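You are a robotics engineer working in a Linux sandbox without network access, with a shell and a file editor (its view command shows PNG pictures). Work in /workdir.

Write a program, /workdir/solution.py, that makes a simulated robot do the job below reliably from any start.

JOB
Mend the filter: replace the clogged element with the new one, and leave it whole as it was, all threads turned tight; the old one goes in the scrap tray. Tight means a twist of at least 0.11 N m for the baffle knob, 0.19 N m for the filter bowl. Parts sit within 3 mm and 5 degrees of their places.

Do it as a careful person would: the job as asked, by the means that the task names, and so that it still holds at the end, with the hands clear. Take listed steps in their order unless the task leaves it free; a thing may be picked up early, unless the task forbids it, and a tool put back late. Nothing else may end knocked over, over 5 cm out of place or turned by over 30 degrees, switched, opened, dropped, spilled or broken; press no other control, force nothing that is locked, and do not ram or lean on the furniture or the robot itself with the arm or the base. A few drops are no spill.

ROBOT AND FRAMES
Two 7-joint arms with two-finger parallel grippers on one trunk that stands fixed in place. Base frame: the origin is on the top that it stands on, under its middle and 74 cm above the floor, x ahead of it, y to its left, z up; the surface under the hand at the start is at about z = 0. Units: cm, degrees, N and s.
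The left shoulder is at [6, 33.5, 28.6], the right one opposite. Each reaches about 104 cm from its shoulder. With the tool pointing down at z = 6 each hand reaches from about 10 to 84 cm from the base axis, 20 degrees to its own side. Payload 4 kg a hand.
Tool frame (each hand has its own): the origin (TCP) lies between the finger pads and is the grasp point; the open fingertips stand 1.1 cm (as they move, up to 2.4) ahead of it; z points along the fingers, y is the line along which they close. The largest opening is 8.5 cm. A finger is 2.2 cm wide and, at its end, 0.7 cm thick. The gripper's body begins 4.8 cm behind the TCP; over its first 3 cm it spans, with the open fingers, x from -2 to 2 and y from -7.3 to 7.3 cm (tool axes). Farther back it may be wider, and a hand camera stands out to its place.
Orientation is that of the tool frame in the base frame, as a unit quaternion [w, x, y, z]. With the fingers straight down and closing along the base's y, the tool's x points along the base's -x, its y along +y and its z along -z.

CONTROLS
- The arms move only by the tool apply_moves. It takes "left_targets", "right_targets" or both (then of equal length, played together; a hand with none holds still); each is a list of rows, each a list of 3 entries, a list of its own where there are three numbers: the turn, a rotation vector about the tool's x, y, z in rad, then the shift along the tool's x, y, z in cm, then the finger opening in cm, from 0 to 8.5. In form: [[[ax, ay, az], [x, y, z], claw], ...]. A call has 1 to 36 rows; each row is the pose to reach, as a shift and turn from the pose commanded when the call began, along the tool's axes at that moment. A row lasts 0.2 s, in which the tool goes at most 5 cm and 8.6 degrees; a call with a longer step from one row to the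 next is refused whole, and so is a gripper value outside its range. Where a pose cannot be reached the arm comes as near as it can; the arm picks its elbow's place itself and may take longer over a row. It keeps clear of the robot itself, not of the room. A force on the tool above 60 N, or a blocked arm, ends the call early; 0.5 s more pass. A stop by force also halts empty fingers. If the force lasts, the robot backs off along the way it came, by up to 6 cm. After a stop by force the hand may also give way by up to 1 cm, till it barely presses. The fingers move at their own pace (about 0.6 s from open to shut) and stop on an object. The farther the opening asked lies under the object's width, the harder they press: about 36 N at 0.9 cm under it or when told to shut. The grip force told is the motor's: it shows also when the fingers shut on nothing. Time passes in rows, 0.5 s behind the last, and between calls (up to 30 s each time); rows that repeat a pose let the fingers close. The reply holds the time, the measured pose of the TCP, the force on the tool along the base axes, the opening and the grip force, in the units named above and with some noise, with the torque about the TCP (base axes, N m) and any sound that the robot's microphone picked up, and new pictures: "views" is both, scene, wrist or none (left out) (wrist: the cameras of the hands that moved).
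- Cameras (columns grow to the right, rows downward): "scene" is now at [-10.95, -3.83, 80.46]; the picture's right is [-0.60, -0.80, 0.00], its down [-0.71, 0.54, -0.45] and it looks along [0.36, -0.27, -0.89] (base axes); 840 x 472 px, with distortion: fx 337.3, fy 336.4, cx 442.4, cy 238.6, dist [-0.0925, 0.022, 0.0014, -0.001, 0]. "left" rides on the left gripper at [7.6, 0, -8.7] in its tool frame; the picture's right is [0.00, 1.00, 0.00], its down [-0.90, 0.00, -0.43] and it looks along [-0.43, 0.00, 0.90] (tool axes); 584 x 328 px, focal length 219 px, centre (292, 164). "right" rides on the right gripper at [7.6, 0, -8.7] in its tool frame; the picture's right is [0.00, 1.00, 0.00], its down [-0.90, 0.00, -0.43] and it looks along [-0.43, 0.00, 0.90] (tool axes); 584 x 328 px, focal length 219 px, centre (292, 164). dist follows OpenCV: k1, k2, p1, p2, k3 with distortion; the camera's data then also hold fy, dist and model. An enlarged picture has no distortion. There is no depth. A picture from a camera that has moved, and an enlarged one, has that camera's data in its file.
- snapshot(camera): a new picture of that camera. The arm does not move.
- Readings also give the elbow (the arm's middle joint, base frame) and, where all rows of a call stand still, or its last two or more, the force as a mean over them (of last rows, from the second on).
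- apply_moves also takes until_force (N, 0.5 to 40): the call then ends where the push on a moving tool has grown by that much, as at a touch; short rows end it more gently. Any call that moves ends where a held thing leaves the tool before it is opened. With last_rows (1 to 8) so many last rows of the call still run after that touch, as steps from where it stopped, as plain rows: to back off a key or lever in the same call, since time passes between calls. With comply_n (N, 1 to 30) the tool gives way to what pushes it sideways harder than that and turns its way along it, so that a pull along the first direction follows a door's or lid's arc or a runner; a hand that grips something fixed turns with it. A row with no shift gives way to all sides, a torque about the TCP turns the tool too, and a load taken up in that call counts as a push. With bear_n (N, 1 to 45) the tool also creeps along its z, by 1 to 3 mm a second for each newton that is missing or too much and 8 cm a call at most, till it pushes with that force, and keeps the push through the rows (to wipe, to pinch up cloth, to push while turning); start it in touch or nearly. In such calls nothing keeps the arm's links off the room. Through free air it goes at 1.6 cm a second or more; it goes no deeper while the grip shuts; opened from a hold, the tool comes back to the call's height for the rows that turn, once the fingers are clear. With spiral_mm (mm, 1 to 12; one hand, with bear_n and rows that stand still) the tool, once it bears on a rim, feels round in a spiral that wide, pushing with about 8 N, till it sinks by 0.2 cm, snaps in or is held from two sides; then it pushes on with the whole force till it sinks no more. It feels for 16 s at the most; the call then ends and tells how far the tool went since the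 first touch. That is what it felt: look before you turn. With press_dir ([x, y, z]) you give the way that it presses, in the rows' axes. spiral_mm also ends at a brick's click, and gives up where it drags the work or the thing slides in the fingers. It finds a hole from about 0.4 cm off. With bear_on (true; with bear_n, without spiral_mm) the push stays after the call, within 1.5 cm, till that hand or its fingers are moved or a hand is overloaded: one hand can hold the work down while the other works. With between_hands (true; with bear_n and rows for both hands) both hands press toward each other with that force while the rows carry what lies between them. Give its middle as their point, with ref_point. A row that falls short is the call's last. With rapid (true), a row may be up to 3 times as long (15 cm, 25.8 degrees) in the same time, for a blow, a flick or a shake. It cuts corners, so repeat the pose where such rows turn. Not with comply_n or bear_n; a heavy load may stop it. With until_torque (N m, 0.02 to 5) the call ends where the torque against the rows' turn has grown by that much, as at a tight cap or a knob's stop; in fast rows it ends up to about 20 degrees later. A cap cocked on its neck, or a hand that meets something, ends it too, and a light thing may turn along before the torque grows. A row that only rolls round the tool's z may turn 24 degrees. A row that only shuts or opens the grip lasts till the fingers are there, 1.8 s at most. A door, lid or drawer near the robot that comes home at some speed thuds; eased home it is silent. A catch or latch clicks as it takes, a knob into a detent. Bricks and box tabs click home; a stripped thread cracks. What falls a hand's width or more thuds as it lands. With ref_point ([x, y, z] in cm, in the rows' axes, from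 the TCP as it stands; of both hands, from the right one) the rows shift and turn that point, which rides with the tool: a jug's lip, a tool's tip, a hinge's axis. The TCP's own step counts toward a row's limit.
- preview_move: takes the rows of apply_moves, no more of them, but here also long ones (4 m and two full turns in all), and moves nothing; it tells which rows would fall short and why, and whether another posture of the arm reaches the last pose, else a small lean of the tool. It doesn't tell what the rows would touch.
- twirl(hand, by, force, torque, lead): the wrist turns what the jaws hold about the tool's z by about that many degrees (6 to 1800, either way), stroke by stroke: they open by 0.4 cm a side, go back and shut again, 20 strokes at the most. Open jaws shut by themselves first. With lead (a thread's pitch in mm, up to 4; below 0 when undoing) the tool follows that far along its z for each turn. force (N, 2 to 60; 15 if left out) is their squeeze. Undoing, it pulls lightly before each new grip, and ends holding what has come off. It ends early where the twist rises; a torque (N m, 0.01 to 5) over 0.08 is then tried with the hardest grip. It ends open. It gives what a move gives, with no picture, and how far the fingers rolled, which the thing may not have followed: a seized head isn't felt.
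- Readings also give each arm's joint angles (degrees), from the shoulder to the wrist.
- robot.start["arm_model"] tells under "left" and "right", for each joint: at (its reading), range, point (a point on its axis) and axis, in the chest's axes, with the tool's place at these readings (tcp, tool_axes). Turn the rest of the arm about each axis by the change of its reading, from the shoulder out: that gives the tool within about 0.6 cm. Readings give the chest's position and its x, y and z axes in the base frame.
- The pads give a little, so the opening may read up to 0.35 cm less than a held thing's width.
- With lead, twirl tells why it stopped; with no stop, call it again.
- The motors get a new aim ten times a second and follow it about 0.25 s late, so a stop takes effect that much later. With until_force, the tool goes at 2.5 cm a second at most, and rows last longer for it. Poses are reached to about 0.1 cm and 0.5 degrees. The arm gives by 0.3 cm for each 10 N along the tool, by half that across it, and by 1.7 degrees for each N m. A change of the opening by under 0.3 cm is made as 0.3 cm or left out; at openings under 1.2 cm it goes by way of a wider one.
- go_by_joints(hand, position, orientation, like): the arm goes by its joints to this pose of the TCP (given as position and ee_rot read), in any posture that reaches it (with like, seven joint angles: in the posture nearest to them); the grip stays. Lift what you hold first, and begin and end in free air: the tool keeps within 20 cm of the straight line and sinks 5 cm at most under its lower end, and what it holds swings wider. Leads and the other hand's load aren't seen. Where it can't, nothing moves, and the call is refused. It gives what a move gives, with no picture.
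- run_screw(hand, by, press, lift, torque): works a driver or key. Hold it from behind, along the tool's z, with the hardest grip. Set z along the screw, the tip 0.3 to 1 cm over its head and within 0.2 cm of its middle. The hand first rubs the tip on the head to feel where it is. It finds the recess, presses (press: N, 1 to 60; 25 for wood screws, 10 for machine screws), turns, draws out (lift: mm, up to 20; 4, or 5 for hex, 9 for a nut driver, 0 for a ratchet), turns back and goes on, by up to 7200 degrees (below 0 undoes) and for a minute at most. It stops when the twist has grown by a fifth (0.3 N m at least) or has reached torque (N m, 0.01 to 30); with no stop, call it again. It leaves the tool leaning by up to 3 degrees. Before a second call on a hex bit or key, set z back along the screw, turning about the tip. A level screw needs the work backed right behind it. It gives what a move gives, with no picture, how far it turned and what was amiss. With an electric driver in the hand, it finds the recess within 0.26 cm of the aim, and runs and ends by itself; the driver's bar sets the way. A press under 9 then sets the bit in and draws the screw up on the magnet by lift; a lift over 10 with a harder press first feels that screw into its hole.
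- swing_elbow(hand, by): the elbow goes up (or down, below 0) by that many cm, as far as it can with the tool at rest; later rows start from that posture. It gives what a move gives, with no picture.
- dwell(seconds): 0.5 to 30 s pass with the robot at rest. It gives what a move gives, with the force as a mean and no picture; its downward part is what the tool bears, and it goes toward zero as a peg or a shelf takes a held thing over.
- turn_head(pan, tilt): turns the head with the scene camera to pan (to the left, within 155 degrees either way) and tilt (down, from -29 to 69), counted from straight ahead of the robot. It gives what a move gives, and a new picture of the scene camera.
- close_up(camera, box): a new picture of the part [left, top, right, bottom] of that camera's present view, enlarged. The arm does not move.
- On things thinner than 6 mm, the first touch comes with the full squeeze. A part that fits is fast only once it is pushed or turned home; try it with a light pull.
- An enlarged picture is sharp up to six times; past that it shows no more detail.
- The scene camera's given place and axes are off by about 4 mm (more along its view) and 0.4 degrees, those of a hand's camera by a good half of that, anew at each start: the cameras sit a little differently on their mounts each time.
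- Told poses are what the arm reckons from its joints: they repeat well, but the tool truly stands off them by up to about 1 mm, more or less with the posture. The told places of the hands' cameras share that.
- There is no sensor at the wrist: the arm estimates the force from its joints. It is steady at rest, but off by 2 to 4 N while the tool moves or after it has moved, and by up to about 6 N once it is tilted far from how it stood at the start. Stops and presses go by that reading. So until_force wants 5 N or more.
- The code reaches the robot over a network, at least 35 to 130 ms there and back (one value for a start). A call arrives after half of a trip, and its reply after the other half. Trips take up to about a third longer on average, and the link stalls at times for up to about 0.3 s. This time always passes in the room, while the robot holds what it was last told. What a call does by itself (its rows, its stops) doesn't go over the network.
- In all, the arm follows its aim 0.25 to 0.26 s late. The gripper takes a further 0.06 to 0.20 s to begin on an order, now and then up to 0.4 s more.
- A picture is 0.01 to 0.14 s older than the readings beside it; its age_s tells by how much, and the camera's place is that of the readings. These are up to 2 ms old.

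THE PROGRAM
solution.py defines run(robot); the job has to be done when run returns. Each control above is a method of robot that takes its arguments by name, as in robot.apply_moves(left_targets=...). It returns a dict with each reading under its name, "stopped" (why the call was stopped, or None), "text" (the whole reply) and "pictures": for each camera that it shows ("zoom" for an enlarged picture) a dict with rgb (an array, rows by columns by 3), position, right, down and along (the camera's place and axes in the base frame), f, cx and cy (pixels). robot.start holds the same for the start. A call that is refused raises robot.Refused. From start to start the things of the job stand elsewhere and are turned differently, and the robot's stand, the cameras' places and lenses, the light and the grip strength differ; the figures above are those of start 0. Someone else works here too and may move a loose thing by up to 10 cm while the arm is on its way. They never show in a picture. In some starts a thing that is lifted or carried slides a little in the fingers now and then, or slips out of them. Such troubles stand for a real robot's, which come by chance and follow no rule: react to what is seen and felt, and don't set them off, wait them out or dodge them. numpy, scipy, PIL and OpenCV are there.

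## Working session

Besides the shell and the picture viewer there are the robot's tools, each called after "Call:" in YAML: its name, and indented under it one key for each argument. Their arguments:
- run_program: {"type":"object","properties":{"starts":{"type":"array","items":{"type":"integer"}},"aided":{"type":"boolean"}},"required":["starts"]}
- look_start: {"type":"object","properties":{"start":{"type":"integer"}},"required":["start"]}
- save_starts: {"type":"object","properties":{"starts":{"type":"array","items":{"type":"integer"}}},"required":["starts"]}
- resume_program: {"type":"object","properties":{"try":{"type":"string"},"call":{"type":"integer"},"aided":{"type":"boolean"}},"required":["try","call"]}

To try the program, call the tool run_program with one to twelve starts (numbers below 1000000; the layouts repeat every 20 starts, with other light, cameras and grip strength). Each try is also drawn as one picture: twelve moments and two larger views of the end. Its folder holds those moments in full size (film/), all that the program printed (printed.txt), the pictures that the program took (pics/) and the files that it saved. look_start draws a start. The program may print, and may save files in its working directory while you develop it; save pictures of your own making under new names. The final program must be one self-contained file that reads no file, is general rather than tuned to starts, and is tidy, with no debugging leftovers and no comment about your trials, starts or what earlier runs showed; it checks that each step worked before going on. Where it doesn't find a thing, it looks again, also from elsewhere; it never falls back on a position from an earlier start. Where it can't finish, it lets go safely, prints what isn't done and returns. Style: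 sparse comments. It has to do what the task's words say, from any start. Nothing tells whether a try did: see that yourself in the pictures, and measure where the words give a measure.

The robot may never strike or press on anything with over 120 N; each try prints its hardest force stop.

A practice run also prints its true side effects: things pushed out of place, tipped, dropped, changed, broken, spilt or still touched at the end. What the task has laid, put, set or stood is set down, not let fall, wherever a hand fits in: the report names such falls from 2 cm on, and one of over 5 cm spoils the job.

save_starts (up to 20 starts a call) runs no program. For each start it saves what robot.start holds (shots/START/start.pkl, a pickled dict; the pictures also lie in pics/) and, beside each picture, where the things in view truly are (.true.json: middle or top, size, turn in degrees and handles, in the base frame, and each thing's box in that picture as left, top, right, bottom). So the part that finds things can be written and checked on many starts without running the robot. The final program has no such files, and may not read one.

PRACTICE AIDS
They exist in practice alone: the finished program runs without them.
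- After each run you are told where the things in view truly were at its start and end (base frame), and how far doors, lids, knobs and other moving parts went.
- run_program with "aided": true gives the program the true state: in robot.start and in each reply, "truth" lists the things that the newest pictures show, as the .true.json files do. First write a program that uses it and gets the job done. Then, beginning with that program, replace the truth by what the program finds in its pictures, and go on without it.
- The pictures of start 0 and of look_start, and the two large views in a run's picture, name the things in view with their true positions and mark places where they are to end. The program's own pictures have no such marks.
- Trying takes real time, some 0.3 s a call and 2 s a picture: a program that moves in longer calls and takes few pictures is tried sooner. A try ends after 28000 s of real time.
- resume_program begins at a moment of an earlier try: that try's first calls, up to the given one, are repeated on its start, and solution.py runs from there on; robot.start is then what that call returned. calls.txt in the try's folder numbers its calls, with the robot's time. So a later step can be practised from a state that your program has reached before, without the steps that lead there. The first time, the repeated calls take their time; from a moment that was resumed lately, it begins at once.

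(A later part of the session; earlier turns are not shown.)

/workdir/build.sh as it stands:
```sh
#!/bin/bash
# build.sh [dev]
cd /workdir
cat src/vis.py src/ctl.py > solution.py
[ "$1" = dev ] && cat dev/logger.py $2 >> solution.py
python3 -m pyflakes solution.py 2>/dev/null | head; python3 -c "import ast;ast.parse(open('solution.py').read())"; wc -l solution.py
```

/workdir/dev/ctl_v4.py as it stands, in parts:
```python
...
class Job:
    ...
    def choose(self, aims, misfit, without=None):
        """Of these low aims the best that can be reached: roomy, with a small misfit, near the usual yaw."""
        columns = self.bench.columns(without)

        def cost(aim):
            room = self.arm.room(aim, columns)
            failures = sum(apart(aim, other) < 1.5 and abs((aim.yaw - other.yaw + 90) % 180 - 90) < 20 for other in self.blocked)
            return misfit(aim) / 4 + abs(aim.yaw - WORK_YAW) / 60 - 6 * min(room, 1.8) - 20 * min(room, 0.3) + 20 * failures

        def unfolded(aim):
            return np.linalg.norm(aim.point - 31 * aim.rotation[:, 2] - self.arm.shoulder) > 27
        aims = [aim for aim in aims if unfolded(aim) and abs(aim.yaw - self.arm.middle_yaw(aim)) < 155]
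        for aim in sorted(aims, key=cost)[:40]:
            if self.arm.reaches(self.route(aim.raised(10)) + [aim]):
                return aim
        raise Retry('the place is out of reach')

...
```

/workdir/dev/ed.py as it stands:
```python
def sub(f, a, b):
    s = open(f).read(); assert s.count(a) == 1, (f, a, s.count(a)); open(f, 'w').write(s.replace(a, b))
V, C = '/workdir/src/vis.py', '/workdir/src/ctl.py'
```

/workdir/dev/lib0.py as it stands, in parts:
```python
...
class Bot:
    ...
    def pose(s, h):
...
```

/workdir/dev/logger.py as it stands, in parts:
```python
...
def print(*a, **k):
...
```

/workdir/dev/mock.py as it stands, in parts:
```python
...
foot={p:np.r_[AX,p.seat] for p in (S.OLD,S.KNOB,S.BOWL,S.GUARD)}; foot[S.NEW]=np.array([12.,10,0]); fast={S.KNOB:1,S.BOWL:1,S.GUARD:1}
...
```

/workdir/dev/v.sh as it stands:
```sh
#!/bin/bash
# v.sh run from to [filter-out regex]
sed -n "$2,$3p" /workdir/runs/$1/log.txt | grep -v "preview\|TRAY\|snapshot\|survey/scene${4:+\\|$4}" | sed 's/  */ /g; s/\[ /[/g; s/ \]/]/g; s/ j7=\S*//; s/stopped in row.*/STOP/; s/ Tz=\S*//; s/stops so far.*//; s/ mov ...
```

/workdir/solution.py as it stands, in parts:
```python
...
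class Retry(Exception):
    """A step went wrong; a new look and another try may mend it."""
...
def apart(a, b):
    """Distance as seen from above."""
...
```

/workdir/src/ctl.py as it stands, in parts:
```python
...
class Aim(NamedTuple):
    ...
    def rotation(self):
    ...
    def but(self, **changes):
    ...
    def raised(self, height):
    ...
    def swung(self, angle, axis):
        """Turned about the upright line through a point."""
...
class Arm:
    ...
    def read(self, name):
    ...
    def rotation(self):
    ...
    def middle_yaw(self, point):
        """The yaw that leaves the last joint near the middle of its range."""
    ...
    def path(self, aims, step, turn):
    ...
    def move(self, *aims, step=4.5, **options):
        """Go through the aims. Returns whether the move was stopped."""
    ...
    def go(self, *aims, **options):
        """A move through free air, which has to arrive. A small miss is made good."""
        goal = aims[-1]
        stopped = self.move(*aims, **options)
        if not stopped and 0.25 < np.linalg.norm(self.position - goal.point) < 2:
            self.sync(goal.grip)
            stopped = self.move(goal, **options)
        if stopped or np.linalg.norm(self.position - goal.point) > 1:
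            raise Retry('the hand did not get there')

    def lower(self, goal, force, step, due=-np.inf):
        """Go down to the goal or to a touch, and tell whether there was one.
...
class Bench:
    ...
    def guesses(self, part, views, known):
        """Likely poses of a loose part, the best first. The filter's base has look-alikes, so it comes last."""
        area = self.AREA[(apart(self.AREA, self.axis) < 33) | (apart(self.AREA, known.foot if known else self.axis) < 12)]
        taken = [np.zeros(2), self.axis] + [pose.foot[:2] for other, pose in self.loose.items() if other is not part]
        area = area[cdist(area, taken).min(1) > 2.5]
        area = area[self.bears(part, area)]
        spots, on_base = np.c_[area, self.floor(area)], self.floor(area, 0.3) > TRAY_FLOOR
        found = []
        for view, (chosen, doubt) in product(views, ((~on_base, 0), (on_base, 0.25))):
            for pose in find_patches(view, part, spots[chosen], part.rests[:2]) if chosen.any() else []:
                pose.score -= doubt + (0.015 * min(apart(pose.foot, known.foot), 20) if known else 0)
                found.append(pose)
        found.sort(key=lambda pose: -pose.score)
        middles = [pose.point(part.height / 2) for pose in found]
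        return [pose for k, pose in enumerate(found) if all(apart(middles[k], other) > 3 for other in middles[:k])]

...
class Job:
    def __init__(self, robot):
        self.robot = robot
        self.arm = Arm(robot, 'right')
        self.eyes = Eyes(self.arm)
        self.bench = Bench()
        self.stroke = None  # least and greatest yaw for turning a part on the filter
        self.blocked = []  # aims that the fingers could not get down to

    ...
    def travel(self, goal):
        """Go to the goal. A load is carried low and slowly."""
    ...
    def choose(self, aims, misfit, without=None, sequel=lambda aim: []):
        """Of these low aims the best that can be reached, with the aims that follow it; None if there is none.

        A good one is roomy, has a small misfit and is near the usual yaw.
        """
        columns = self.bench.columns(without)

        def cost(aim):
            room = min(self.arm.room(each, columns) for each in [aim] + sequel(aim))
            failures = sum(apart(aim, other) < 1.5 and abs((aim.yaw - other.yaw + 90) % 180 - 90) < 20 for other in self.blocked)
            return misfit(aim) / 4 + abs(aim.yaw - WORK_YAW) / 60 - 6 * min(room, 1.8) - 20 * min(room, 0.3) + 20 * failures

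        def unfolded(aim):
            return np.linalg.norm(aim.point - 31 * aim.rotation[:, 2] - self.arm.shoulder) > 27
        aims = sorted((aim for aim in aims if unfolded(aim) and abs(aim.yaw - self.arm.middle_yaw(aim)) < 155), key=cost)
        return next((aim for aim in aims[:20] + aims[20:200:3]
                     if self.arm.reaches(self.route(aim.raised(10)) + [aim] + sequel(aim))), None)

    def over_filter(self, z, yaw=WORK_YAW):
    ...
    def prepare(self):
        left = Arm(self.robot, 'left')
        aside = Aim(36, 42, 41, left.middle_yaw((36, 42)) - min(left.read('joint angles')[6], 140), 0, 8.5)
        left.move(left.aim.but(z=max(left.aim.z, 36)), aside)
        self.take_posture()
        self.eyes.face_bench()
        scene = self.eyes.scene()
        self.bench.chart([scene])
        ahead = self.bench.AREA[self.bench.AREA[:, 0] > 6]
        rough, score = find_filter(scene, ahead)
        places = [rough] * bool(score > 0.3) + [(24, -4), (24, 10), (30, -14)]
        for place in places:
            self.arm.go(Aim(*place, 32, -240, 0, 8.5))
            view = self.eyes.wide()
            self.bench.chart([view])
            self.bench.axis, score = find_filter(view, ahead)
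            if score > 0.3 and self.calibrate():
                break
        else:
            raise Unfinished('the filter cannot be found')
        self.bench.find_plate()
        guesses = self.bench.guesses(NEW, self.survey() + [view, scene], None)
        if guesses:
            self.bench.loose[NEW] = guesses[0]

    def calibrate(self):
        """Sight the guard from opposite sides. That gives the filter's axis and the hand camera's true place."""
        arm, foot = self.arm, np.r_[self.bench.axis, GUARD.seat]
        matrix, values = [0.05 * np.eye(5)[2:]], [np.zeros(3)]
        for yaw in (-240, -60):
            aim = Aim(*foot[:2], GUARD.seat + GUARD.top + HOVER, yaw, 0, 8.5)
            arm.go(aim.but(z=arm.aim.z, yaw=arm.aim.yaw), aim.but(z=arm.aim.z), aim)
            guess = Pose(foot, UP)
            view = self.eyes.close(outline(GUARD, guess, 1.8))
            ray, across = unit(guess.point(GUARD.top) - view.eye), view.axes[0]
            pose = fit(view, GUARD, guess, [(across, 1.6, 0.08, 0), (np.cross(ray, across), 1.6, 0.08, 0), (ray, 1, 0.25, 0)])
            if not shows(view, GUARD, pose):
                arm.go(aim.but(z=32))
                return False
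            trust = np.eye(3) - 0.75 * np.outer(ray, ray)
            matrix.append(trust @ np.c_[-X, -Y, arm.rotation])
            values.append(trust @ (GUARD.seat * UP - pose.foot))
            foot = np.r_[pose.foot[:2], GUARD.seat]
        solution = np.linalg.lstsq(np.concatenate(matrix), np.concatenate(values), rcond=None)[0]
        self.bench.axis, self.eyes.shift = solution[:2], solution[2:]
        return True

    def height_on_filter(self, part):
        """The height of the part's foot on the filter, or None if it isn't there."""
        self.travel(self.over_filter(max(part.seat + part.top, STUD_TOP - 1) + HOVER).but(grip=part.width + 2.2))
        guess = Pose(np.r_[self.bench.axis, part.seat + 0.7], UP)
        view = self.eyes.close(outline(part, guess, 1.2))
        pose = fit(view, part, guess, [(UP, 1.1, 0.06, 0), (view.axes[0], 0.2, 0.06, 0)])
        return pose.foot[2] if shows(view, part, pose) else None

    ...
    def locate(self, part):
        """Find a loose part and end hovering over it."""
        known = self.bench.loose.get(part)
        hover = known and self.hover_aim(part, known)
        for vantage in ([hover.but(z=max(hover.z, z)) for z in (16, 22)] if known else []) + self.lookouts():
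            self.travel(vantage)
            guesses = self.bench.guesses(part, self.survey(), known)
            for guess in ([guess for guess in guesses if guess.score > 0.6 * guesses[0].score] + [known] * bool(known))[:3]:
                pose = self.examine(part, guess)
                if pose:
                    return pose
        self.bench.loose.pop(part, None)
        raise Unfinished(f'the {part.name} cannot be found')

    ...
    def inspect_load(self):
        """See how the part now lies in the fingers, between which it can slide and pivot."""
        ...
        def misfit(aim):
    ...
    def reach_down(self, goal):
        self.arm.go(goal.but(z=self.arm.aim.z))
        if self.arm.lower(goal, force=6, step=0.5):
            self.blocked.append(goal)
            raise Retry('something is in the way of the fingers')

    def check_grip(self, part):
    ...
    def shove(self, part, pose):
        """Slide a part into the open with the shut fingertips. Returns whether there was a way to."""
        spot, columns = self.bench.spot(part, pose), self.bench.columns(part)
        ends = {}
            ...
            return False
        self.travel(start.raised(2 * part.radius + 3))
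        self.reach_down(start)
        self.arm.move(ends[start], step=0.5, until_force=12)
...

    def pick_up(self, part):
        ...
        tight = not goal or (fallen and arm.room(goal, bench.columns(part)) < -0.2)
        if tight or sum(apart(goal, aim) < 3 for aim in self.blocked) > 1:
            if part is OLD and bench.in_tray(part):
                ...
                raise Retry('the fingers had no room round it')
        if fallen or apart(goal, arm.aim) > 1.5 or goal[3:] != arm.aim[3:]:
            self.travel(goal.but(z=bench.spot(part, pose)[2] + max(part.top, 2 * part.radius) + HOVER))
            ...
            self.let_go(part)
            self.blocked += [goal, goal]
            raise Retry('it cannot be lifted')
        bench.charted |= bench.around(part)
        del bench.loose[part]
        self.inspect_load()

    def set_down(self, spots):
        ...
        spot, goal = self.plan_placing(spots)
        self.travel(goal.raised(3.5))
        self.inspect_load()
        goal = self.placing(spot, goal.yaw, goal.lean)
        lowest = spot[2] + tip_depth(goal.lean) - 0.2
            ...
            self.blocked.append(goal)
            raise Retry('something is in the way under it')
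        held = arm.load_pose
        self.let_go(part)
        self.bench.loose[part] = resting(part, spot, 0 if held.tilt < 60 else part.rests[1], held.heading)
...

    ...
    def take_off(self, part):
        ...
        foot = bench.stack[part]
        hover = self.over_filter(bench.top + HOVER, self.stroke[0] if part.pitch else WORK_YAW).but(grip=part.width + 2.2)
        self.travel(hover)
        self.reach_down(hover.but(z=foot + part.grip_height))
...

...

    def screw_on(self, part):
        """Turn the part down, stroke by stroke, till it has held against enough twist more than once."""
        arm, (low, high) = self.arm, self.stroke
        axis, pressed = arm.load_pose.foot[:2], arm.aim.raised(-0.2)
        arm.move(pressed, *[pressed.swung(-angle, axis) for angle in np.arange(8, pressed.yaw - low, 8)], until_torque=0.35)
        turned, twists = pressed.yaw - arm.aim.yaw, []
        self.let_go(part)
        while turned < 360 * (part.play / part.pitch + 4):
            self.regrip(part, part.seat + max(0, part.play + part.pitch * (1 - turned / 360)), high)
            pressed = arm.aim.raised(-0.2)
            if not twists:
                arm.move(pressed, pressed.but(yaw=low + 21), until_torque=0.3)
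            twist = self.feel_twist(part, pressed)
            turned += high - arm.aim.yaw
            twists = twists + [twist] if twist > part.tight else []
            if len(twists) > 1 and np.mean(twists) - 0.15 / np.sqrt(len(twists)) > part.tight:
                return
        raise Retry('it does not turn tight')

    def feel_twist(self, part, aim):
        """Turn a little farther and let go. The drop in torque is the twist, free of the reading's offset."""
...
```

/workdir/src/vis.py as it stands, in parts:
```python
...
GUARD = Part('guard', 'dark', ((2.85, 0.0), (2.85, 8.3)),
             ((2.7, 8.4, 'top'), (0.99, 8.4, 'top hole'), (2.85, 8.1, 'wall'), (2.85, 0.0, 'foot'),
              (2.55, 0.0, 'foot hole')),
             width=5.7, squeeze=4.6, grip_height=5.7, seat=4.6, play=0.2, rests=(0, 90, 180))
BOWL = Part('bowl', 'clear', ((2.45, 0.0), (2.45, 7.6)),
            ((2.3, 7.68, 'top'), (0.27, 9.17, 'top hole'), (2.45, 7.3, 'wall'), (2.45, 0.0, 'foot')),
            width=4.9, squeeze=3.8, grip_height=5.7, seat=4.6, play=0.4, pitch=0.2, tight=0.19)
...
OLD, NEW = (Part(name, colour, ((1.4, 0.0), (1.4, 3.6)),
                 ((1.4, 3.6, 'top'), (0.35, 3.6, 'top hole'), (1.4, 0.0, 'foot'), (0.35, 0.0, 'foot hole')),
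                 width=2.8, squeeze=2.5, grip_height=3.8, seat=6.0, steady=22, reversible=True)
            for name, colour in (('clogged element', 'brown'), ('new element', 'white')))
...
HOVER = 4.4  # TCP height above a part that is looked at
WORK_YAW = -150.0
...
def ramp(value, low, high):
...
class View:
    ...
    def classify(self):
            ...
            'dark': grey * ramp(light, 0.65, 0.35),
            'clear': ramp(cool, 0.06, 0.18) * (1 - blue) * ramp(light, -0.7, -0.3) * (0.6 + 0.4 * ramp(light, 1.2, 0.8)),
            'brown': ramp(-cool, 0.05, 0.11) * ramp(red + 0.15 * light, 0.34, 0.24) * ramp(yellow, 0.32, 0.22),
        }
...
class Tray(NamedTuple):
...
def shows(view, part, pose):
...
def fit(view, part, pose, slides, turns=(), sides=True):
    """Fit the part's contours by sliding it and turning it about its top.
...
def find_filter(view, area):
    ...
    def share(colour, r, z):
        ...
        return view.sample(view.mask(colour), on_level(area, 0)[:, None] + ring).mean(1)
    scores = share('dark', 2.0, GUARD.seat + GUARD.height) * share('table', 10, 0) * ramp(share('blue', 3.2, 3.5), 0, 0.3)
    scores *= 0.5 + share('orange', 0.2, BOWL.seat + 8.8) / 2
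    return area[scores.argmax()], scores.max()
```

```bash
cd /workdir && W=170 dev/v.sh 021_start360 33 95 | grep -v close_up; echo ....; W=170 dev/v.sh 021_start360 261 290 | grep -v close_up
```

```text
PRINT The guard: it slipped out of the fingers.
27 t=41.7 recover/let_go/_m p=[31.59 -7.06 19.8] yaw=-150 F=[0.4 0.9 -0.4] w=6.88 g=0.0 
28 t=42.4 _h/recover/_m p=[31.59 -7.06 19.8] yaw=-150 F=[0.4 0.8 -0.4] w=6.88 g=0.0 
29 t=43.8 height_on_filter/travel/_m p=[26.04 -2. 17.36] yaw=-150 F=[-2.3 1.1 0.3] w=7.87 g=0.1 
 FIT guard foot=[25.86 -1.72 5.73] tilt=0.0 score=0.36 fill=0.33 err=[-12.54 2.08 7.13] ttilt=90 tyaw=-113.0
34 t=46.2 locate/travel/_m p=[31.69 -7.18 15.94] yaw=165 F=[-0.8 2.2 0.3] w=7.87 g=0.0 
 GUESS guard [([42.7, -5.4], 90, 0.44), ([6.0, -0.4], 0, 0.38), ([34.8, -3.2], 0, 0.34), ([0.7, -4.0], 90, 0.3)] [38.4, -3.8, 2.8]
 GUESS guard [([42.7, -5.4], 90, 0.44), ([6.0, -0.4], 0, 0.38), ([34.8, -3.2], 0, 0.34), ([0.7, -4.0], 90, 0.3)] [38.4, -3.8, 2.8]
38 t=49.9 examine/travel/_m p=[38.88 -4.06 12.74] yaw=-135 F=[-0.8 2.6 -1.5] w=7.87 g=0.0 
 FIT guard foot=[42.26 -5.35 2.85] tilt=90.0 score=0.48 fill=0.96 err=[0.01 0.12 0.05] ttilt=90 tyaw=-113.0
 FIT guard foot=[34.59 -2.03 2.85] tilt=90.0 score=0.50 fill=0.96 err=[0.04 0.08 0.05] ttilt=90 tyaw=-113.0
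 FIT guard foot=[42.26 -5.35 2.85] tilt=90.0 score=0.48 fill=0.96 err=[0.01 0.12 0.05] ttilt=90 tyaw=-113.0
 FIT guard foot=[34.59 -2.03 2.85] tilt=90.0 score=0.50 fill=0.96 err=[0.04 0.08 0.05] ttilt=90 tyaw=-113.0
 CHOSE (array([42.26, -5.35, 2.85]), 90, 157, 0.48)
41 t=54.1 pick_up/travel/_m p=[38.22 -3.44 12.8] yaw=-48 F=[0. 2. -0.8] w=7.87 g=0.0 
42 t=54.9 pick_up/reach_down/_m p=[38.23 -3.47 12.76] yaw=-49 F=[-0.4 1.8 -1.6] w=7.87 g=0.1 
43 t=59.5 pick_up/reach_down/lower/_m p=[38.32 -3.45 4.13] yaw=-49 F=[1.4 1.3 -0.9] w=7.87 g=0.0  STOP
44 t=60.2 pick_up/reach_down/lower/_m p=[38.15 -3.46 4.64] yaw=-49 F=[0.7 0.8 -0.8] w=7.87 g=0.0 
45 t=61.5 pick_up/reach_down/lower/_m p=[38.14 -3.46 3.92] yaw=-49 F=[-0.2 -0.7 -0.2] w=7.87 g=0.1  STOP
PRINT The guard: something is in the way of the fingers.
46 t=62.6 recover/let_go/_m p=[38.15 -3.45 3.92] yaw=-48 F=[0.5 0.2 -0.2] w=6.88 g=0.7 
47 t=64.6 _h/recover/_m p=[38.12 -3.43 14.37] yaw=-48 F=[-0.5 0.9 -0.5] w=6.88 g=0.1 
51 t=68.1 locate/travel/_m p=[38.45 -3.63 15.96] yaw=-135 F=[0.8 2.1 -1.5] w=7.87 g=0.1 
 GUESS guard [([43.1, -4.6], 90, 0.75), ([6.0, -0.4], 0, 0.38), ([2.0, 2.0], 0, 0.25), ([16.5, -5.0], 90, 0.19)] [38.6, -3.5, 2.8]
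55 t=70.0 examine/travel/_m p=[39.19 -3.17 12.76] yaw=-135 F=[0. 2.4 -0.5] w=7.87 g=0.0 
 FIT guard foot=[42.36 -5.38 2.85] tilt=90.0 score=0.50 fill=0.95 err=[0.07 0.13 0.05] ttilt=90 tyaw=-119.0
 FIT guard foot=[35.05 -1.39 2.85] tilt=90.0 score=0.52 fill=0.95 err=[0.14 0.09 0.05] ttilt=90 tyaw=-119.0
 FIT guard foot=[42.36 -5.38 2.85] tilt=90.0 score=0.50 fill=0.95 err=[0.07 0.13 0.05] ttilt=90 tyaw=-119.0
 FIT guard foot=[35.05 -1.39 2.85] tilt=90.0 score=0.52 fill=0.95 err=[0.14 0.09 0.05] ttilt=90 tyaw=-119.0
 CHOSE (array([42.36, -5.38, 2.85]), 90, 151, 0.5)
58 t=74.2 pick_up/travel/_m p=[39.95 -3.78 12.79] yaw=-53 F=[0.3 0.5 0.7] w=7.87 g=0.1 
59 t=74.9 pick_up/reach_down/_m p=[39.97 -3.78 12.79] yaw=-53 F=[0.2 0.5 0.7] w=7.87 g=0.1 
60 t=79.3 pick_up/reach_down/lower/_m p=[39.92 -3.8 3.7] yaw=-53 F=[-0.4 -0.3 -0.2] w=7.87 g=0.2  
61 t=80.2 pick_up/grasp/_m p=[39.9 -3.79 3.85] yaw=-53 F=[-0.4 1.7 2.] w=5.55 g=45.4 
62 t=82.1 pick_up/lower/_m p=[39.92 -3.82 6.79] yaw=-53 F=[0.7 2. -1.7] w=5.55 g=45.4  
 FIT guard foot=[41.12 -5.59 5.63] tilt=90.1 score=0.39 fill=0.81 err=[-0.08 0.08 -0.18] ttilt=90 tyaw=-144.0
67 t=88.5 set_down/travel/_m p=[36.09 -14.33 6.06] yaw=-90 F=[1. 2.9 -1.3] w=5.55 g=45.2 
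 FIT guard foot=[36.09 -13.44 3.62] tilt=6.2 score=0.49 fill=0.73 err=[-0.01 0.21 -0.2] ttilt=175 tyaw=-123.0
69 t=89.6 park/set_down/_m p=[36.09 -14.33 6.04] yaw=-90 F=[0.9 3. -1.3] w=5.55 g=45.0 
70 t=93.6 park/set_down/lower/_m p=[36.04 -14.33 2.51] yaw=-90 F=[0.5 3.5 -0.3] w=5.55 g=45.5  STOP
71 t=94.8 park/set_down/let_go/_m p=[36.04 -14.33 2.5] yaw=-90 F=[0.5 3.5 -1.1] w=6.95 g=0.0 
72 t=96.7 park/set_down/_m p=[35.98 -14.29 12.79] yaw=-90 F=[0.4 3.4 0.] w=6.95 g=0.1 
74 t=100.3 examine/travel/_m p=[35.99 -12.97 12.81] yaw=-150 F=[-1. 1.7 -0.1] w=7.94 g=0.1 
 FIT guard foot=[35.89 -13.53 0.] tilt=0.0 score=0.50 fill=0.75 err=[-0.11 0.07 0.] ttilt=180 tyaw=-123.0
 FIT guard foot=[35.89 -13.53 0.] tilt=0.0 score=0.50 fill=0.75 err=[-0.11 0.07 0.] ttilt=180 tyaw=-123.0
 FIT guard foot=[36.01 -13.56 8.3] tilt=180.0 score=0.61 fill=0.72 err=[0.01 0.04 -0.1] ttilt=180 tyaw=-123.0
 CHOSE (array([36.01, -13.56, 8.3]), 180, 0, 0.61)
== bowl park stroke [-272.38 47.62] axis [26. -1.97] shift [-0.01 0.14 -0.21]
....
== knob mount stroke [-272.38 47.62] axis [26. -1.97] shift [-0.01 0.14 -0.21]
225 t=339.8 locate/travel/_m p=[15.93 11.07 15.95] yaw=-120 F=[0.2 2. -0.8] w=4.75 g=0.1 
 GUESS knob [([16.0, 11.2], 0, 0.99)] [16.0, 11.0, 0.8]
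229 t=341.7 examine/travel/_m p=[15.96 11.09 5.86] yaw=-120 F=[-1.5 1.4 -0.5] w=4.75 g=0.0 
 FIT knob foot=[16.14 12.04 0.] tilt=0.0 score=0.78 fill=1.00 err=[-0.36 -1.46 -0.01] ttilt=0 tyaw=-164.0
 FIT knob foot=[16.13 12.05 0.] tilt=0.0 score=0.78 fill=1.00 err=[-0.37 -1.45 -0.01] ttilt=0 tyaw=-164.0
 FIT knob foot=[16.93 12.9 1.73] tilt=108.0 score=0.49 fill=0.98 err=[-0.23 -0.94 0.69] ttilt=0 tyaw=-164.0
 FIT knob foot=[16.73 13. 1.73] tilt=108.0 score=0.51 fill=0.99 err=[-0.26 -1.08 0.69] ttilt=0 tyaw=-164.0
 FIT knob foot=[16.67 13. 1.73] tilt=108.0 score=0.50 fill=1.00 err=[-0.23 -1.13 0.69] ttilt=0 tyaw=-164.0
 FIT knob foot=[16.42 13. 1.73] tilt=108.0 score=0.51 fill=0.97 err=[-0.19 -1.24 0.69] ttilt=0 tyaw=-164.0
 FIT knob foot=[16.66 12.42 1.73] tilt=108.0 score=0.53 fill=0.84 err=[0.57 -0.46 0.69] ttilt=0 tyaw=-164.0
 FIT knob foot=[16.66 12.41 1.73] tilt=108.0 score=0.53 fill=0.84 err=[0.57 -0.46 0.69] ttilt=0 tyaw=-164.0
 FIT knob foot=[16.14 12.01 1.6] tilt=180.0 score=0.53 fill=0.84 err=[-0.36 -1.49 0.01] ttilt=0 tyaw=-164.0
 CHOSE (array([16.13, 12.05, 0.]), 0, 0, 0.78)
232 t=344.4 pick_up/reach_down/_m p=[16.14 11.99 5.96] yaw=-120 F=[0.1 2.8 -0.1] w=4.75 g=0.0 
233 t=346.3 pick_up/reach_down/lower/_m p=[16.1 11.94 2.74] yaw=-120 F=[-0.9 1.3 -0.4] w=4.75 g=0.0  
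234 t=347.5 pick_up/grasp/_m p=[16.1 11.94 2.75] yaw=-120 F=[-0.9 1.4 -0.5] w=1.56 g=0.1 
PRINT The knob: the fingers did not close on it.
235 t=348.8 recover/let_go/_m p=[16.11 11.97 2.72] yaw=-120 F=[-1.6 1.8 -1.] w=3.84 g=0.1 
236 t=350.2 _h/recover/_m p=[16.06 11.94 7.44] yaw=-120 F=[-0.6 1.7 -0.6] w=3.84 g=0.1 
240 t=352.0 locate/travel/_m p=[16.13 12.03 15.94] yaw=-120 F=[-0.2 2.2 0.8] w=4.83 g=0.0 
 GUESS knob [([18.0, 20.8], 0, 0.83)] [17.9, 20.8, 0.8]
 GUESS knob [([18.0, 20.8], 0, 0.83)] [17.9, 20.8, 0.8]
```

```bash
cd /workdir && grep -l crack runs/02*/log.txt; python3 dev/tz.py runs/021_*/log.txt 2>/dev/null | cut -c1-200 | head -20; python3 - <<'E'
import sys; sys.path.insert(0,'dev')
from ed import *
sub(C,'''        if stopped or np.linalg.norm(self.position - goal.point) > 1:
            raise Retry('the hand did not get there')
''','''        if stopped or not self.is_at(goal):
            raise Retry('the hand did not get there')

    def is_at(self, aim):
        turn = Rotation.from_matrix(self.rotation.T @ aim.rotation).magnitude()
        return np.linalg.norm(self.position - aim.point) < 1 and turn < np.radians(8)
''')
sub(C,"self.blocked = []  # aims that the fingers could not get down to","self.tried = []  # aims tried since the last one that worked")
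sub(C,'''            failures = sum(apart(aim, other) < 1.5 and abs((aim.yaw - other.yaw + 90) % 180 - 90) < 20 for other in self.blocked)
''','''            failures = sum(apart(aim, old) < 1.5 and abs((aim.yaw - old.yaw + 90) % 180 - 90) < 20 for old in self.tried)
''')
sub(C,'''        if self.arm.lower(goal, force=6, step=0.5):
            self.blocked.append(goal)
            raise Retry('something is in the way of the fingers')
''','''        if self.arm.lower(goal, force=6, step=0.5) or not self.arm.is_at(goal):
            raise Retry('the fingers cannot get down to it')
''')
sub(C,'''        self.travel(start.raised(2 * part.radius + 3))
''','''        self.tried.append(start)
        self.travel(start.raised(2 * part.radius + 3))
''')
sub(C,"for aim in self.blocked) > 1:","for aim in self.tried) > 1:")
sub(C,'''        if fallen or apart(goal, arm.aim) > 1.5''','''        self.tried.append(goal)
        if fallen or apart(goal, arm.aim) > 1.5''')
sub(C,'''            self.blocked += [goal, goal]
            raise Retry('it cannot be lifted')
''','''            raise Retry('it cannot be lifted')
        self.tried.clear()
''')
sub(C,'''        self.travel(goal.raised(3.5))
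        self.inspect_load()
''','''        self.tried.append(goal)
        self.travel(goal.raised(3.5))
        self.inspect_load()
''')
sub(C,'''            self.blocked.append(goal)
            raise Retry('something is in the way under it')
''','''            raise Retry('something is in the way under it')
        self.tried.clear()
''')
E
grep -n "blocked" src/ctl.py; ./build.sh && python3 dev/mock.py 0 && python3 dev/mock.py 1 0.01 | tail -2; awk 'length>120' solution.py | wc -l; awk 'length>130' solution.py | cut -c1-60
```

```text
021_start360/ z=5.73 z=5.93 | knob: 6 25 2 -5 -10 24 9 -16 ! 21 45 z=9.44 | bowl: 12 ! 79 103 z=4.44 z=4.53
021_start361/ z=6. | knob: z=9.78 -5 13 -9 -9 7 5 0 ! 73 54 z=9.44 | bowl: 4 ! 34 77 z=4.55 z=4.58
021_start362/ z=5.52 z=6.04 | knob: -1 -7 7 -4 8 -7 ! 19 33 z=9.54 | bowl: 11 ! 85 61 z=4.6 z=4.56
021_start365/ z=5.92 | knob: 2 0 2 -7 2 -1 ! 16 33 z=9.57 | bowl: ! 14 ! 18 ! 113 95 z=4.58 z=4.59
021_start368/ z=9.76 z=5.84 | knob: z=9.77 -10 ! 12 1 11 9 9 -7 2 16 53 z=9.45 | bowl: 28 8 ! 71 100 z=4.54 z=4.56
021_start371/ z=5.92 | knob: ! 1 -2 7 4 -2 2 ! 49 21 z=9.72 | bowl: z=6.25 ! -1 -4 ! 94 96 z=4.79 z=4.72
021_start376/ z=4.81 z=5.54 z=6.03 | knob: 4 5 6 5 0 1 ! 50 22 z=9.61 | bowl: ! 9 ! 100 105 z=4.62 z=4.69
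021_start379/ z=5.83 | knob: ! 1 10 -5 -9 -1 0 ! 41 45 z=9.52 | bowl: 8 ! 102 68 z=4.55 z=5.69 z=4.51
1346 solution.py
The filter is mended.
531.3561018423467 293 {'clogg': ([31.0, -19.0, 0.4], None), 'knob': ([21.0, -2.0, 9.6], 1), 'bowl': ([21.0, -2.0, 4.6], 1), 'guard': ([21.0, -2.0, 4.6], 1), 'new e': ([21.0, -2.0, 6.0], None)}
The filter is mended.
633.3407172269742 382 {'clogg': ([31.0, -19.0, 0.4], None), 'knob': ([21.0, -2.0, 9.6], 1), 'bowl': ([21.0, -2.0, 4.6], 1), 'guard': ([21.0, -2.0, 4.6], 1), 'new e': ([21.0, -2.0, 6.0], None)}
10
```

```bash
cd /workdir && cat dev/tz.py; python3 dev/tz.py runs/01[5-9]_*/log.txt runs/020_*/log.txt 2>/dev/null | sed 's/z=[0-9.]* \?//g' | cut -c1-130
```

```text
import sys,re
for f in sys.argv[1:]:
    out=f[5:18]; last=0
    for l in open(f):
        if l.startswith('==') and 'mount' in l and ('knob' in l or 'bowl' in l): out+=' | '+l.split()[1]+':'
        m=re.search(r'Tz=(\S+) w=(\S+) g=(\S+)',l)
        if m:
            t=float(m[1])
            if 'feel_twist/let_go' in l: out+=f' {round((last-t)*100)}'
            if 'until_torque' in l and 'stopped' in l: out+=' !'
            last=t
        if 'height_on_filter/close' in l: nxt=1
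        elif locals().get('nxt') and 'FIT' in l: out+=' z='+re.search(r'foot=\[(.*?)\]',l)[1].split()[2]; nxt=0
    print(out)
018_start300/ | knob: 16 18 1 -8 -8 0 ! 1 13 -14 23 39 | bowl: ! 6 19 ! 57 77 
018_start302/ | knob: ! -2 ! 4 1 -2 4 -3 3 ! 36 39 | bowl: 2 ! -6 ! 75 31 
018_start304/ | knob: ! -4 5 4 0 1 6 6 ! 24 20 | bowl: 3 ! 98 39 
018_start308/ | knob: 3 -22 14 8 0 3 -5 ! 38 13 | bowl: 5 ! 79 59 
018_start309/ | knob: -3 -8 -7 -7 0 5 ! 34 37 | bowl: 14 ! 74 62 
018_start310/ | knob: 1 2 -4 1 -1 3 ! 30 39 | bowl: 6 ! 85 40 
018_start311/ | knob: ! -2 2 1 1 -1 -2 ! 24 14 15 10 ! 0 ! 9 ! 23 19 17 | bowl: 5 ! 3 ! 51 75 
018_start312/ | knob: 4 -1 -9 ! 9 5 ! -5 -5 ! 50 51 | bowl: 3 ! 75 127 
018_start313/ | knob: 20 -7 -12 2 ! 10 -10 5 ! 27 49 | bowl:
018_start314/ | knob: -3 6 3 2 12 0 ! 2 3 ! 14 38 | bowl: 13 ! 93 56 
018_start315/ | knob: 8 0 3 3 ! -1 3 9 ! 29 20 | bowl: 4 ! 63 53 
018_start318/ | knob: 8 22 9 3 4 8 8 ! 48 37 | bowl: -10 ! 93 54 
019_start313/ | knob: ! -2 4 0 2 0 1 ! 43 44 | bowl: 9 ! 71 70 
019_start321/
019_start323/ | knob: ! ! -8 4 -2 4 -5 ! 4 4 ! 29 15 | bowl: ! 0 ! 118 93 
019_start325/ | knob: 
019_start326/ | knob: 4 1 3 ! 6 ! 2 7 -5 ! 35 39 | bowl: -7 ! 105 71 
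019_start327/ | knob: -6 10 4 -5 0 0 ! 15 24 28 | bowl: 7 ! 4 ! 53 49 
019_start336/ | knob: 5 -3 5 3 1 -10 ! 8 ! 18 19 27 | bowl: -1 ! 76 51 
019_start337/ | knob: -2 1 3 1 1 -2 ! 16 12 17 4 ! 11 25 26 | bowl: -1 ! 38 75 
019_start339/ 
019_start340/
020_start341/ | knob: -7 -2 -2 -5 1 0 ! 37 31 | bowl: ! 0 10 ! 37 63 
020_start345/ | knob: -2 1 5 -5 -6 -1 ! 17 0 ! 6 ! 25 7 ! 40 10 ! 15 14 11 21 18 -2 ! 23 30 | bowl: -1 ! 87 52 
020_start356/ | knob: 7 4 15 -11 3 -3 -7 ! 14 42 | bowl: 0 ! 43 60 
020_start359/ 
```

```bash
cd /workdir && awk '/== knob mount/{f=1} /== bowl mount/{f=0} f' runs/020_start345/log.txt | grep "screw_on" | tail -62 | sed 's/  */ /g; s/\[ /[/g; s/ \]/]/g; s/ j7=\S*//; s/mount.screw_on//; s/screw_on//; s/{.*}//; s/stopped in row/STOP/' | cut -c1-150 | grep -v "regrip.*g=0\.[0-9] *$" | cut -d' ' -f1,3-
```

```text
262 /regrip p=[26.08 -6.89 12.59] yaw=43 F=[1.6 -1.4 0.1] Tz=0.01 w=2.55 g=28.8 
263 _h/ p=[26.05 -6.93 12.54] yaw=40 F=[0.5 -1.4 -0.4] Tz=-0.18 w=2.55 g=29.4  STOP 3 (right hand): the torque grew by the amount asked; the c
264 /feel_twist p=[26.15 -6.94 12.46] yaw=20 F=[4. -2.9 1.9] Tz=0.32 w=2.52 g=28.2 
265 /feel_twist/let_go p=[26.05 -6.92 12.46] yaw=20 F=[2. -1.7 -1.1] Tz=0.07 w=3.85 g=0.1 
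268 /regrip p=[26.08 -6.89 12.54] yaw=43 F=[2.5 -0.7 -1.8] Tz=0.07 w=2.55 g=26.7 
269 /feel_twist p=[26.12 -6.93 12.46] yaw=22 F=[3.5 -1.6 2.4] Tz=0.18 w=2.55 g=26.3 
270 /feel_twist/let_go p=[26.12 -6.93 12.46] yaw=22 F=[1.3 -1. -0.5] Tz=0.11 w=3.85 g=0.0 
273 /regrip p=[26.1 -6.92 12.56] yaw=43 F=[0.7 -0.2 -1.5] Tz=0.09 w=2.55 g=28.0 
274 _h/ p=[26.09 -6.94 12.43] yaw=39 F=[1.9 -2.5 0.7] Tz=-0.13 w=2.6 g=29.5  STOP 3 (right hand): the torque grew by the amount asked; the com
275 /feel_twist p=[26.12 -6.95 12.4] yaw=19 F=[4. -2. -1.2] Tz=0.45 w=2.52 g=27.9 
276 /feel_twist/let_go p=[26.01 -6.94 12.52] yaw=18 F=[1.3 -1.5 -0.7] Tz=0.05 w=3.85 g=0.2 
279 /regrip p=[26.03 -6.94 12.6] yaw=44 F=[0.5 -0.7 -0.5] Tz=0.18 w=2.55 g=26.0 
280 /feel_twist p=[26.12 -6.93 12.5] yaw=23 F=[2.6 -2.1 1.7] Tz=0.13 w=2.55 g=26.2 
281 /feel_twist/let_go p=[26.03 -6.94 12.62] yaw=22 F=[1.2 -1.2 0.1] Tz=0.03 w=3.75 g=0.0 
284 /regrip p=[26.01 -6.93 12.63] yaw=44 F=[2.9 -2.7 0.2] Tz=0.2 w=2.55 g=28.4 
285 _h/ p=[26.04 -6.98 12.41] yaw=14 F=[0.2 -1.5 -0.5] Tz=0.08 w=2.55 g=28.4  STOP 3 (right hand): the torque grew by the amount asked; the co
286 /feel_twist p=[26.09 -7. 12.39] yaw=-6 F=[1. -1.1 3.6] Tz=0.33 w=2.6 g=29.6 
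287 /feel_twist/let_go p=[26.09 -7.01 12.38] yaw=-7 F=[1.6 -0.5 0.] Tz=0.18 w=3.75 g=0.0 
290 /regrip p=[26.07 -6.93 12.49] yaw=44 F=[-0.2 -0.3 0.2] Tz=0.02 w=2.52 g=27.2 
291 /feel_twist p=[26.13 -6.94 12.42] yaw=22 F=[2.8 -0.6 2.4] Tz=0.29 w=2.55 g=28.4 
292 /feel_twist/let_go p=[26.13 -6.95 12.41] yaw=22 F=[3.1 -0.4 -0.5] Tz=0.15 w=3.75 g=0.1 
295 /regrip p=[26.09 -6.92 12.43] yaw=43 F=[-0.1 1.4 -1.4] Tz=0.15 w=2.52 g=27.7 
296 /feel_twist p=[26.14 -6.91 12.39] yaw=22 F=[2.7 -1.3 1.9] Tz=0.14 w=2.55 g=28.8 
297 /feel_twist/let_go p=[26.14 -6.92 12.38] yaw=22 F=[2.3 -1. -1.6] Tz=0.03 w=3.75 g=0.0 
300 /regrip p=[26.06 -6.93 12.47] yaw=43 F=[0.9 1.2 0.4] Tz=0.14 w=2.52 g=27.6 
301 /feel_twist p=[26.08 -6.96 12.38] yaw=23 F=[0.6 -1.5 2.1] Tz=0.22 w=2.6 g=28.4 
302 /feel_twist/let_go p=[26.08 -6.98 12.37] yaw=22 F=[1.4 -2.2 -1.3] Tz=0.01 w=3.75 g=0.1 
305 /regrip p=[26.04 -6.92 12.46] yaw=43 F=[0. -1.2 0.1] Tz=0.09 w=2.52 g=27.4 
306 /feel_twist p=[26.09 -6.94 12.39] yaw=23 F=[0.9 -1.5 1.9] Tz=0.31 w=2.6 g=29.1 
307 /feel_twist/let_go p=[26.1 -6.95 12.39] yaw=22 F=[1.2 -1.3 -1.4] Tz=0.13 w=3.8 g=0.0 
310 /regrip p=[26.07 -6.93 12.52] yaw=43 F=[0.3 -0.6 -0.7] Tz=0.0 w=2.52 g=27.3 
311 /feel_twist p=[26.17 -6.9 12.42] yaw=23 F=[3.2 -1.1 3.9] Tz=0.18 w=2.6 g=28.3 
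312 /feel_twist/let_go p=[26.13 -6.91 12.41] yaw=22 F=[2.7 0. -0.6] Tz=0.2 w=3.8 g=0.2 
315 /regrip p=[26.06 -6.94 12.51] yaw=43 F=[-0.5 1.1 -0.4] Tz=0.17 w=2.52 g=27.0 
316 _h/ p=[26.08 -6.93 12.46] yaw=37 F=[0. -0.9 0.] Tz=-0.06 w=2.55 g=28.2  STOP 3 (right hand): the torque grew by the amount asked; the comm
317 /feel_twist p=[25.97 -6.98 12.4] yaw=17 F=[1.1 -2.3 3.5] Tz=0.21 w=2.55 g=28.0 
318 /feel_twist/let_go p=[26.07 -6.97 12.39] yaw=17 F=[1.2 -2.3 0.1] Tz=-0.02 w=3.75 g=0.1 
321 /regrip p=[26.08 -6.91 12.41] yaw=43 F=[0.3 -0.2 1.2] Tz=0.06 w=2.52 g=27.6 
322 /feel_twist p=[26.04 -6.98 12.38] yaw=23 F=[0.5 -1.9 4.4] Tz=0.33 w=2.6 g=30.3 
323 /feel_twist/let_go p=[26.04 -6.98 12.38] yaw=22 F=[1.3 -1.5 1.1] Tz=0.03 w=3.8 g=0.1 
```

```bash
cd /workdir && cat > /tmp/ang.py <<'E'
import glob,re
for f in sorted(glob.glob('runs/01[89]_*/log.txt')+glob.glob('runs/02*/log.txt')):
    L=open(f).read().split('\n'); out=f[5:17]
    for name in ('knob','bowl'):
        put=fin=off=None; zs=[]
        for i,l in enumerate(L):
            if f'FIT {name}' in l and 'tyaw' in l:
                y=float(l.split('tyaw=')[1])
                if 'put_on/inspect_load' in L[i-1]: put=y
                if 'take_off/inspect_load' in L[i-1]: off=y
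                if 'mount/height_on_filter' in L[i-1]: fin=y
        if put is not None and fin is not None: out+=f' | {name} off {off:5.0f} put {put:5.0f} end {fin:5.0f} d {(put-fin)%360:4.0f}'
    g=[float(x) for x in re.findall(r'w=2\.[56]\d* g=(\S+)','\n'.join(L))]
    if g: print(out,'grip',round(sorted(g)[len(g)//2]))
E
python3 /tmp/ang.py
```

```text
018_start300 | knob off    -9 put  -176 end   173 d   11 | bowl off   149 put   -19 end   -20 d    1 grip 24
018_start302 | knob off   -15 put   137 end   118 d   19 | bowl off   150 put   -21 end   -21 d    0 grip 38
018_start304 | knob off   -15 put    62 end    45 d   17 | bowl off   151 put   -42 end   -43 d    1 grip 35
018_start308 | knob off    -8 put    -3 end   -22 d   19 | bowl off   151 put   -17 end   -18 d    1 grip 34
018_start309 | knob off   -11 put   160 end   140 d   20 | bowl off   150 put   -25 end   -26 d    1 grip 45
018_start310 | knob off   -11 put   160 end   145 d   15 | bowl off   150 put   -24 end   -25 d    1 grip 34
018_start311 | knob off   -15 put   168 end   155 d   13 | bowl off   150 put   -22 end   -23 d    1 grip 24
018_start312 | knob off    -8 put  -116 end  -134 d   18 | bowl off   150 put   -18 end   -18 d    0 grip 45
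018_start313 | knob off   -16 put   166 end   146 d   20 grip 42
018_start314 | knob off   -10 put  -176 end   164 d   20 | bowl off   151 put   -15 end   -15 d    0 grip 30
018_start315 | knob off   -16 put   166 end   142 d   24 | bowl off   150 put   -27 end   -28 d    1 grip 27
018_start318 | knob off   -12 put   180 end   157 d   23 | bowl off   151 put   -16 end   -18 d    2 grip 36
019_start313 | knob off   -15 put   137 end   118 d   19 | bowl off   149 put   -63 end   -64 d    1 grip 42
019_start321 grip 38
019_start323 | knob off   -11 put  -158 end  -180 d   22 | bowl off   159 put   -15 end   -18 d    3 grip 33
019_start325 grip 30
019_start326 | knob off    -8 put   -98 end  -119 d   21 | bowl off   144 put   -34 end   -32 d  358 grip 41
019_start327 | knob off   -11 put    99 end    87 d   12 | bowl off   150 put    54 end    54 d    0 grip 26
019_start336 | knob off   -10 put  -168 end   178 d   14 | bowl off   150 put   -15 end   -16 d    1 grip 28
019_start337 | knob off   -11 put  -123 end  -152 d   29 | bowl off   150 put   -20 end   -22 d    2 grip 33
019_start340 grip 48
020_start341 | knob off   -18 put   165 end   151 d   14 | bowl off   150 put   -27 end   -29 d    2 grip 28
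020_start345 | knob off   -11 put   171 end   143 d   28 | bowl off   150 put   -32 end   -33 d    1 grip 28
020_start356 | knob off    -8 put  -167 end   176 d   17 | bowl off   150 put   -18 end   -19 d    1 grip 29
020_start359 grip 36
021_start360 | knob off    -8 put  -167 end   169 d   24 | bowl off   151 put   -19 end   -20 d    1 grip 45
021_start361 | knob off    -7 put  -170 end  -170 d    0 | bowl off   151 put   -22 end   -22 d    0 grip 49
021_start362 | knob off   -16 put  -155 end  -174 d   19 | bowl off   150 put   -27 end   -28 d    1 grip 30
021_start365 | knob off   -10 put   166 end   145 d   21 | bowl off   150 put   -28 end   -29 d    1 grip 36
021_start368 | knob off   -10 put   -27 end   -40 d   13 | bowl off   150 put   -18 end   -19 d    1 grip 29
021_start371 | knob off   -10 put   -57 end   -80 d   23 | bowl off   150 put    73 end    72 d    1 grip 42
021_start376 | knob off    -9 put   154 end   130 d   24 | bowl off   151 put   -17 end   -18 d    1 grip 44
021_start379 | knob off    -7 put  -161 end  -180 d   19 | bowl off   151 put   -27 end   -27 d    0 grip 36
```

```bash
cd /workdir && python3 - <<'E'
import sys; sys.path.insert(0,'dev')
from ed import *
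sub(C,'''        """Turn the part down, stroke by stroke, till it has held against enough twist more than once."""
''','''        """Turn the part down, stroke by stroke, till the twists' excess over tight adds up to more than noise."""
''')
sub(C,"turned, twists = pressed.yaw - arm.aim.yaw, []","turned, excess = pressed.yaw - arm.aim.yaw, 0")
sub(C,"while turned < 360 * (part.play / part.pitch + 4):","while turned < 360 * (part.play / part.pitch + 8):")
sub(C,'''            if not twists:
''','''            if not excess:
''')
sub(C,'''            twist = self.feel_twist(part, pressed)
            turned += high - arm.aim.yaw
            twists = twists + [twist] if twist > part.tight else []
            if len(twists) > 1 and np.mean(twists) - 0.15 / np.sqrt(len(twists)) > part.tight:
                return
''','''            excess = max(0, excess + min(self.feel_twist(part, pressed) - part.tight, 0.2))
            turned += high - arm.aim.yaw
            if excess > 0.3:
                return
''')
sub(C,"        self.tried = []","        self.height_error = 0.0  # of what the hand's camera measures on the filter\n        self.tried = []")
sub(C,"        return pose.foot[2] if shows(view, part, pose) else None","        return pose.foot[2] - self.height_error if shows(view, part, pose) else None")
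sub(C,'''            self.bench.loose[NEW] = guesses[0]
''','''            self.bench.loose[NEW] = guesses[0]
        self.height_error = np.clip((self.height_on_filter(GUARD) or GUARD.seat) - GUARD.seat, -0.25, 0.25)
''')
E
./build.sh && python3 dev/mock.py 0 && awk 'length>120 {print FILENAME": "FNR": "length}' src/vis.py src/ctl.py
```

```text
1347 solution.py
The filter is mended.
543.2022556885032 305 {'clogg': ([31.0, -19.0, 0.4], None), 'knob': ([21.0, -2.0, 9.6], 1), 'bowl': ([21.0, -2.0, 4.6], 1), 'guard': ([21.0, -2.0, 4.6], 1), 'new e': ([21.0, -2.0, 6.0], None)}
src/vis.py: 165: 121
src/vis.py: 410: 122
src/ctl.py: 308: 122
src/ctl.py: 406: 121
src/ctl.py: 407: 124
src/ctl.py: 411: 121
src/ctl.py: 496: 126
src/ctl.py: 532: 124
src/ctl.py: 741: 122
src/ctl.py: 794: 124
```

```bash
cd /workdir && python3 - <<'E'
import sys; sys.path.insert(0,'dev')
from ed import *
sub(V,'''            'clear': ramp(cool, 0.06, 0.18) * (1 - blue) * ramp(light, -0.7, -0.3) * (0.6 + 0.4 * ramp(light, 1.2, 0.8)),
''','''            'clear': ramp(cool, 0.06, 0.18) * (1 - blue) * ramp(light, -0.7, -0.3) * (1 - 0.4 * ramp(light, 0.8, 1.2)),
''')
sub(V,'''    scores = share('dark', 2.0, GUARD.seat + GUARD.height) * share('table', 10, 0) * ramp(share('blue', 3.2, 3.5), 0, 0.3)
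    scores *= 0.5 + share('orange', 0.2, BOWL.seat + 8.8) / 2
''','''    scores = share('dark', 2.0, GUARD.seat + GUARD.height) * (0.5 + share('orange', 0.2, BOWL.seat + 8.8) / 2)
    scores *= ramp(share('blue', 3.2, 3.5), 0, 0.3) * share('table', 10, 0)
''')
sub(C,'''        area = self.AREA[(apart(self.AREA, self.axis) < 33) | (apart(self.AREA, known.foot if known else self.axis) < 12)]
''','''        last_seen = known.foot if known else self.axis
        area = self.AREA[(apart(self.AREA, self.axis) < 33) | (apart(self.AREA, last_seen) < 12)]
''')
sub(C,'''            failures = sum(apart(aim, old) < 1.5 and abs((aim.yaw - old.yaw + 90) % 180 - 90) < 20 for old in self.tried)
            return misfit(aim) / 4 + abs(aim.yaw - WORK_YAW) / 60 - 6 * min(room, 1.8) - 20 * min(room, 0.3) + 20 * failures
''','''            crowding = -6 * min(room, 1.8) - 20 * min(room, 0.3)
            repeats = sum(apart(aim, old) < 1.5 and abs((aim.yaw - old.yaw + 90) % 180 - 90) < 20 for old in self.tried)
            return misfit(aim) / 4 + abs(aim.yaw - WORK_YAW) / 60 + crowding + 20 * repeats
''')
sub(C,'''        aims = sorted((aim for aim in aims if unfolded(aim) and abs(aim.yaw - self.arm.middle_yaw(aim)) < 155), key=cost)
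''','''        aims = [aim for aim in aims if unfolded(aim) and abs(aim.yaw - self.arm.middle_yaw(aim)) < 155]
        aims.sort(key=cost)
''')
sub(C,'''            pose = fit(view, GUARD, guess, [(across, 1.6, 0.08, 0), (np.cross(ray, across), 1.6, 0.08, 0), (ray, 1, 0.25, 0)])
''','''            slides = [(across, 1.6, 0.08, 0), (np.cross(ray, across), 1.6, 0.08, 0), (ray, 1, 0.25, 0)]
            pose = fit(view, GUARD, guess, slides)
''')
sub(C,'''            for guess in ([guess for guess in guesses if guess.score > 0.6 * guesses[0].score] + [known] * bool(known))[:3]:
''','''            likely = [guess for guess in guesses if guess.score > 0.6 * guesses[0].score] + [known] * bool(known)
            for guess in likely[:3]:
''')
sub(C,'''        hover = self.over_filter(bench.top + HOVER, self.stroke[0] if part.pitch else WORK_YAW).but(grip=part.width + 2.2)
''','''        yaw = self.stroke[0] if part.pitch else WORK_YAW
        hover = self.over_filter(bench.top + HOVER, yaw).but(grip=part.width + 2.2)
''')
sub(C,'''        arm.move(pressed, *[pressed.swung(-angle, axis) for angle in np.arange(8, pressed.yaw - low, 8)], until_torque=0.35)
''','''        first_stroke = [pressed.swung(-angle, axis) for angle in np.arange(8, pressed.yaw - low, 8)]
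        arm.move(pressed, *first_stroke, until_torque=0.35)
''')
E
./build.sh && python3 dev/mock.py 0 && python3 dev/mock.py 3 0.01 | tail -2 && awk 'length>120 {print FILENAME": "FNR": "length}' solution.py; cp src/ctl.py dev/ctl_v6.py; cp src/vis.py dev/vis_v6.py; grep -c "truth\|pickle\|open(" solution.py
```

```text
1354 solution.py
The filter is mended.
543.2022556885032 305 {'clogg': ([31.0, -19.0, 0.4], None), 'knob': ([21.0, -2.0, 9.6], 1), 'bowl': ([21.0, -2.0, 4.6], 1), 'guard': ([21.0, -2.0, 4.6], 1), 'new e': ([21.0, -2.0, 6.0], None)}
The filter is mended.
630.2022556885113 384 {'clogg': ([31.0, -19.0, 0.4], None), 'knob': ([21.0, -2.0, 9.6], 1), 'bowl': ([21.0, -2.0, 4.6], 1), 'guard': ([21.0, -2.0, 4.6], 1), 'new e': ([21.0, -2.0, 6.0], None)}
0
```

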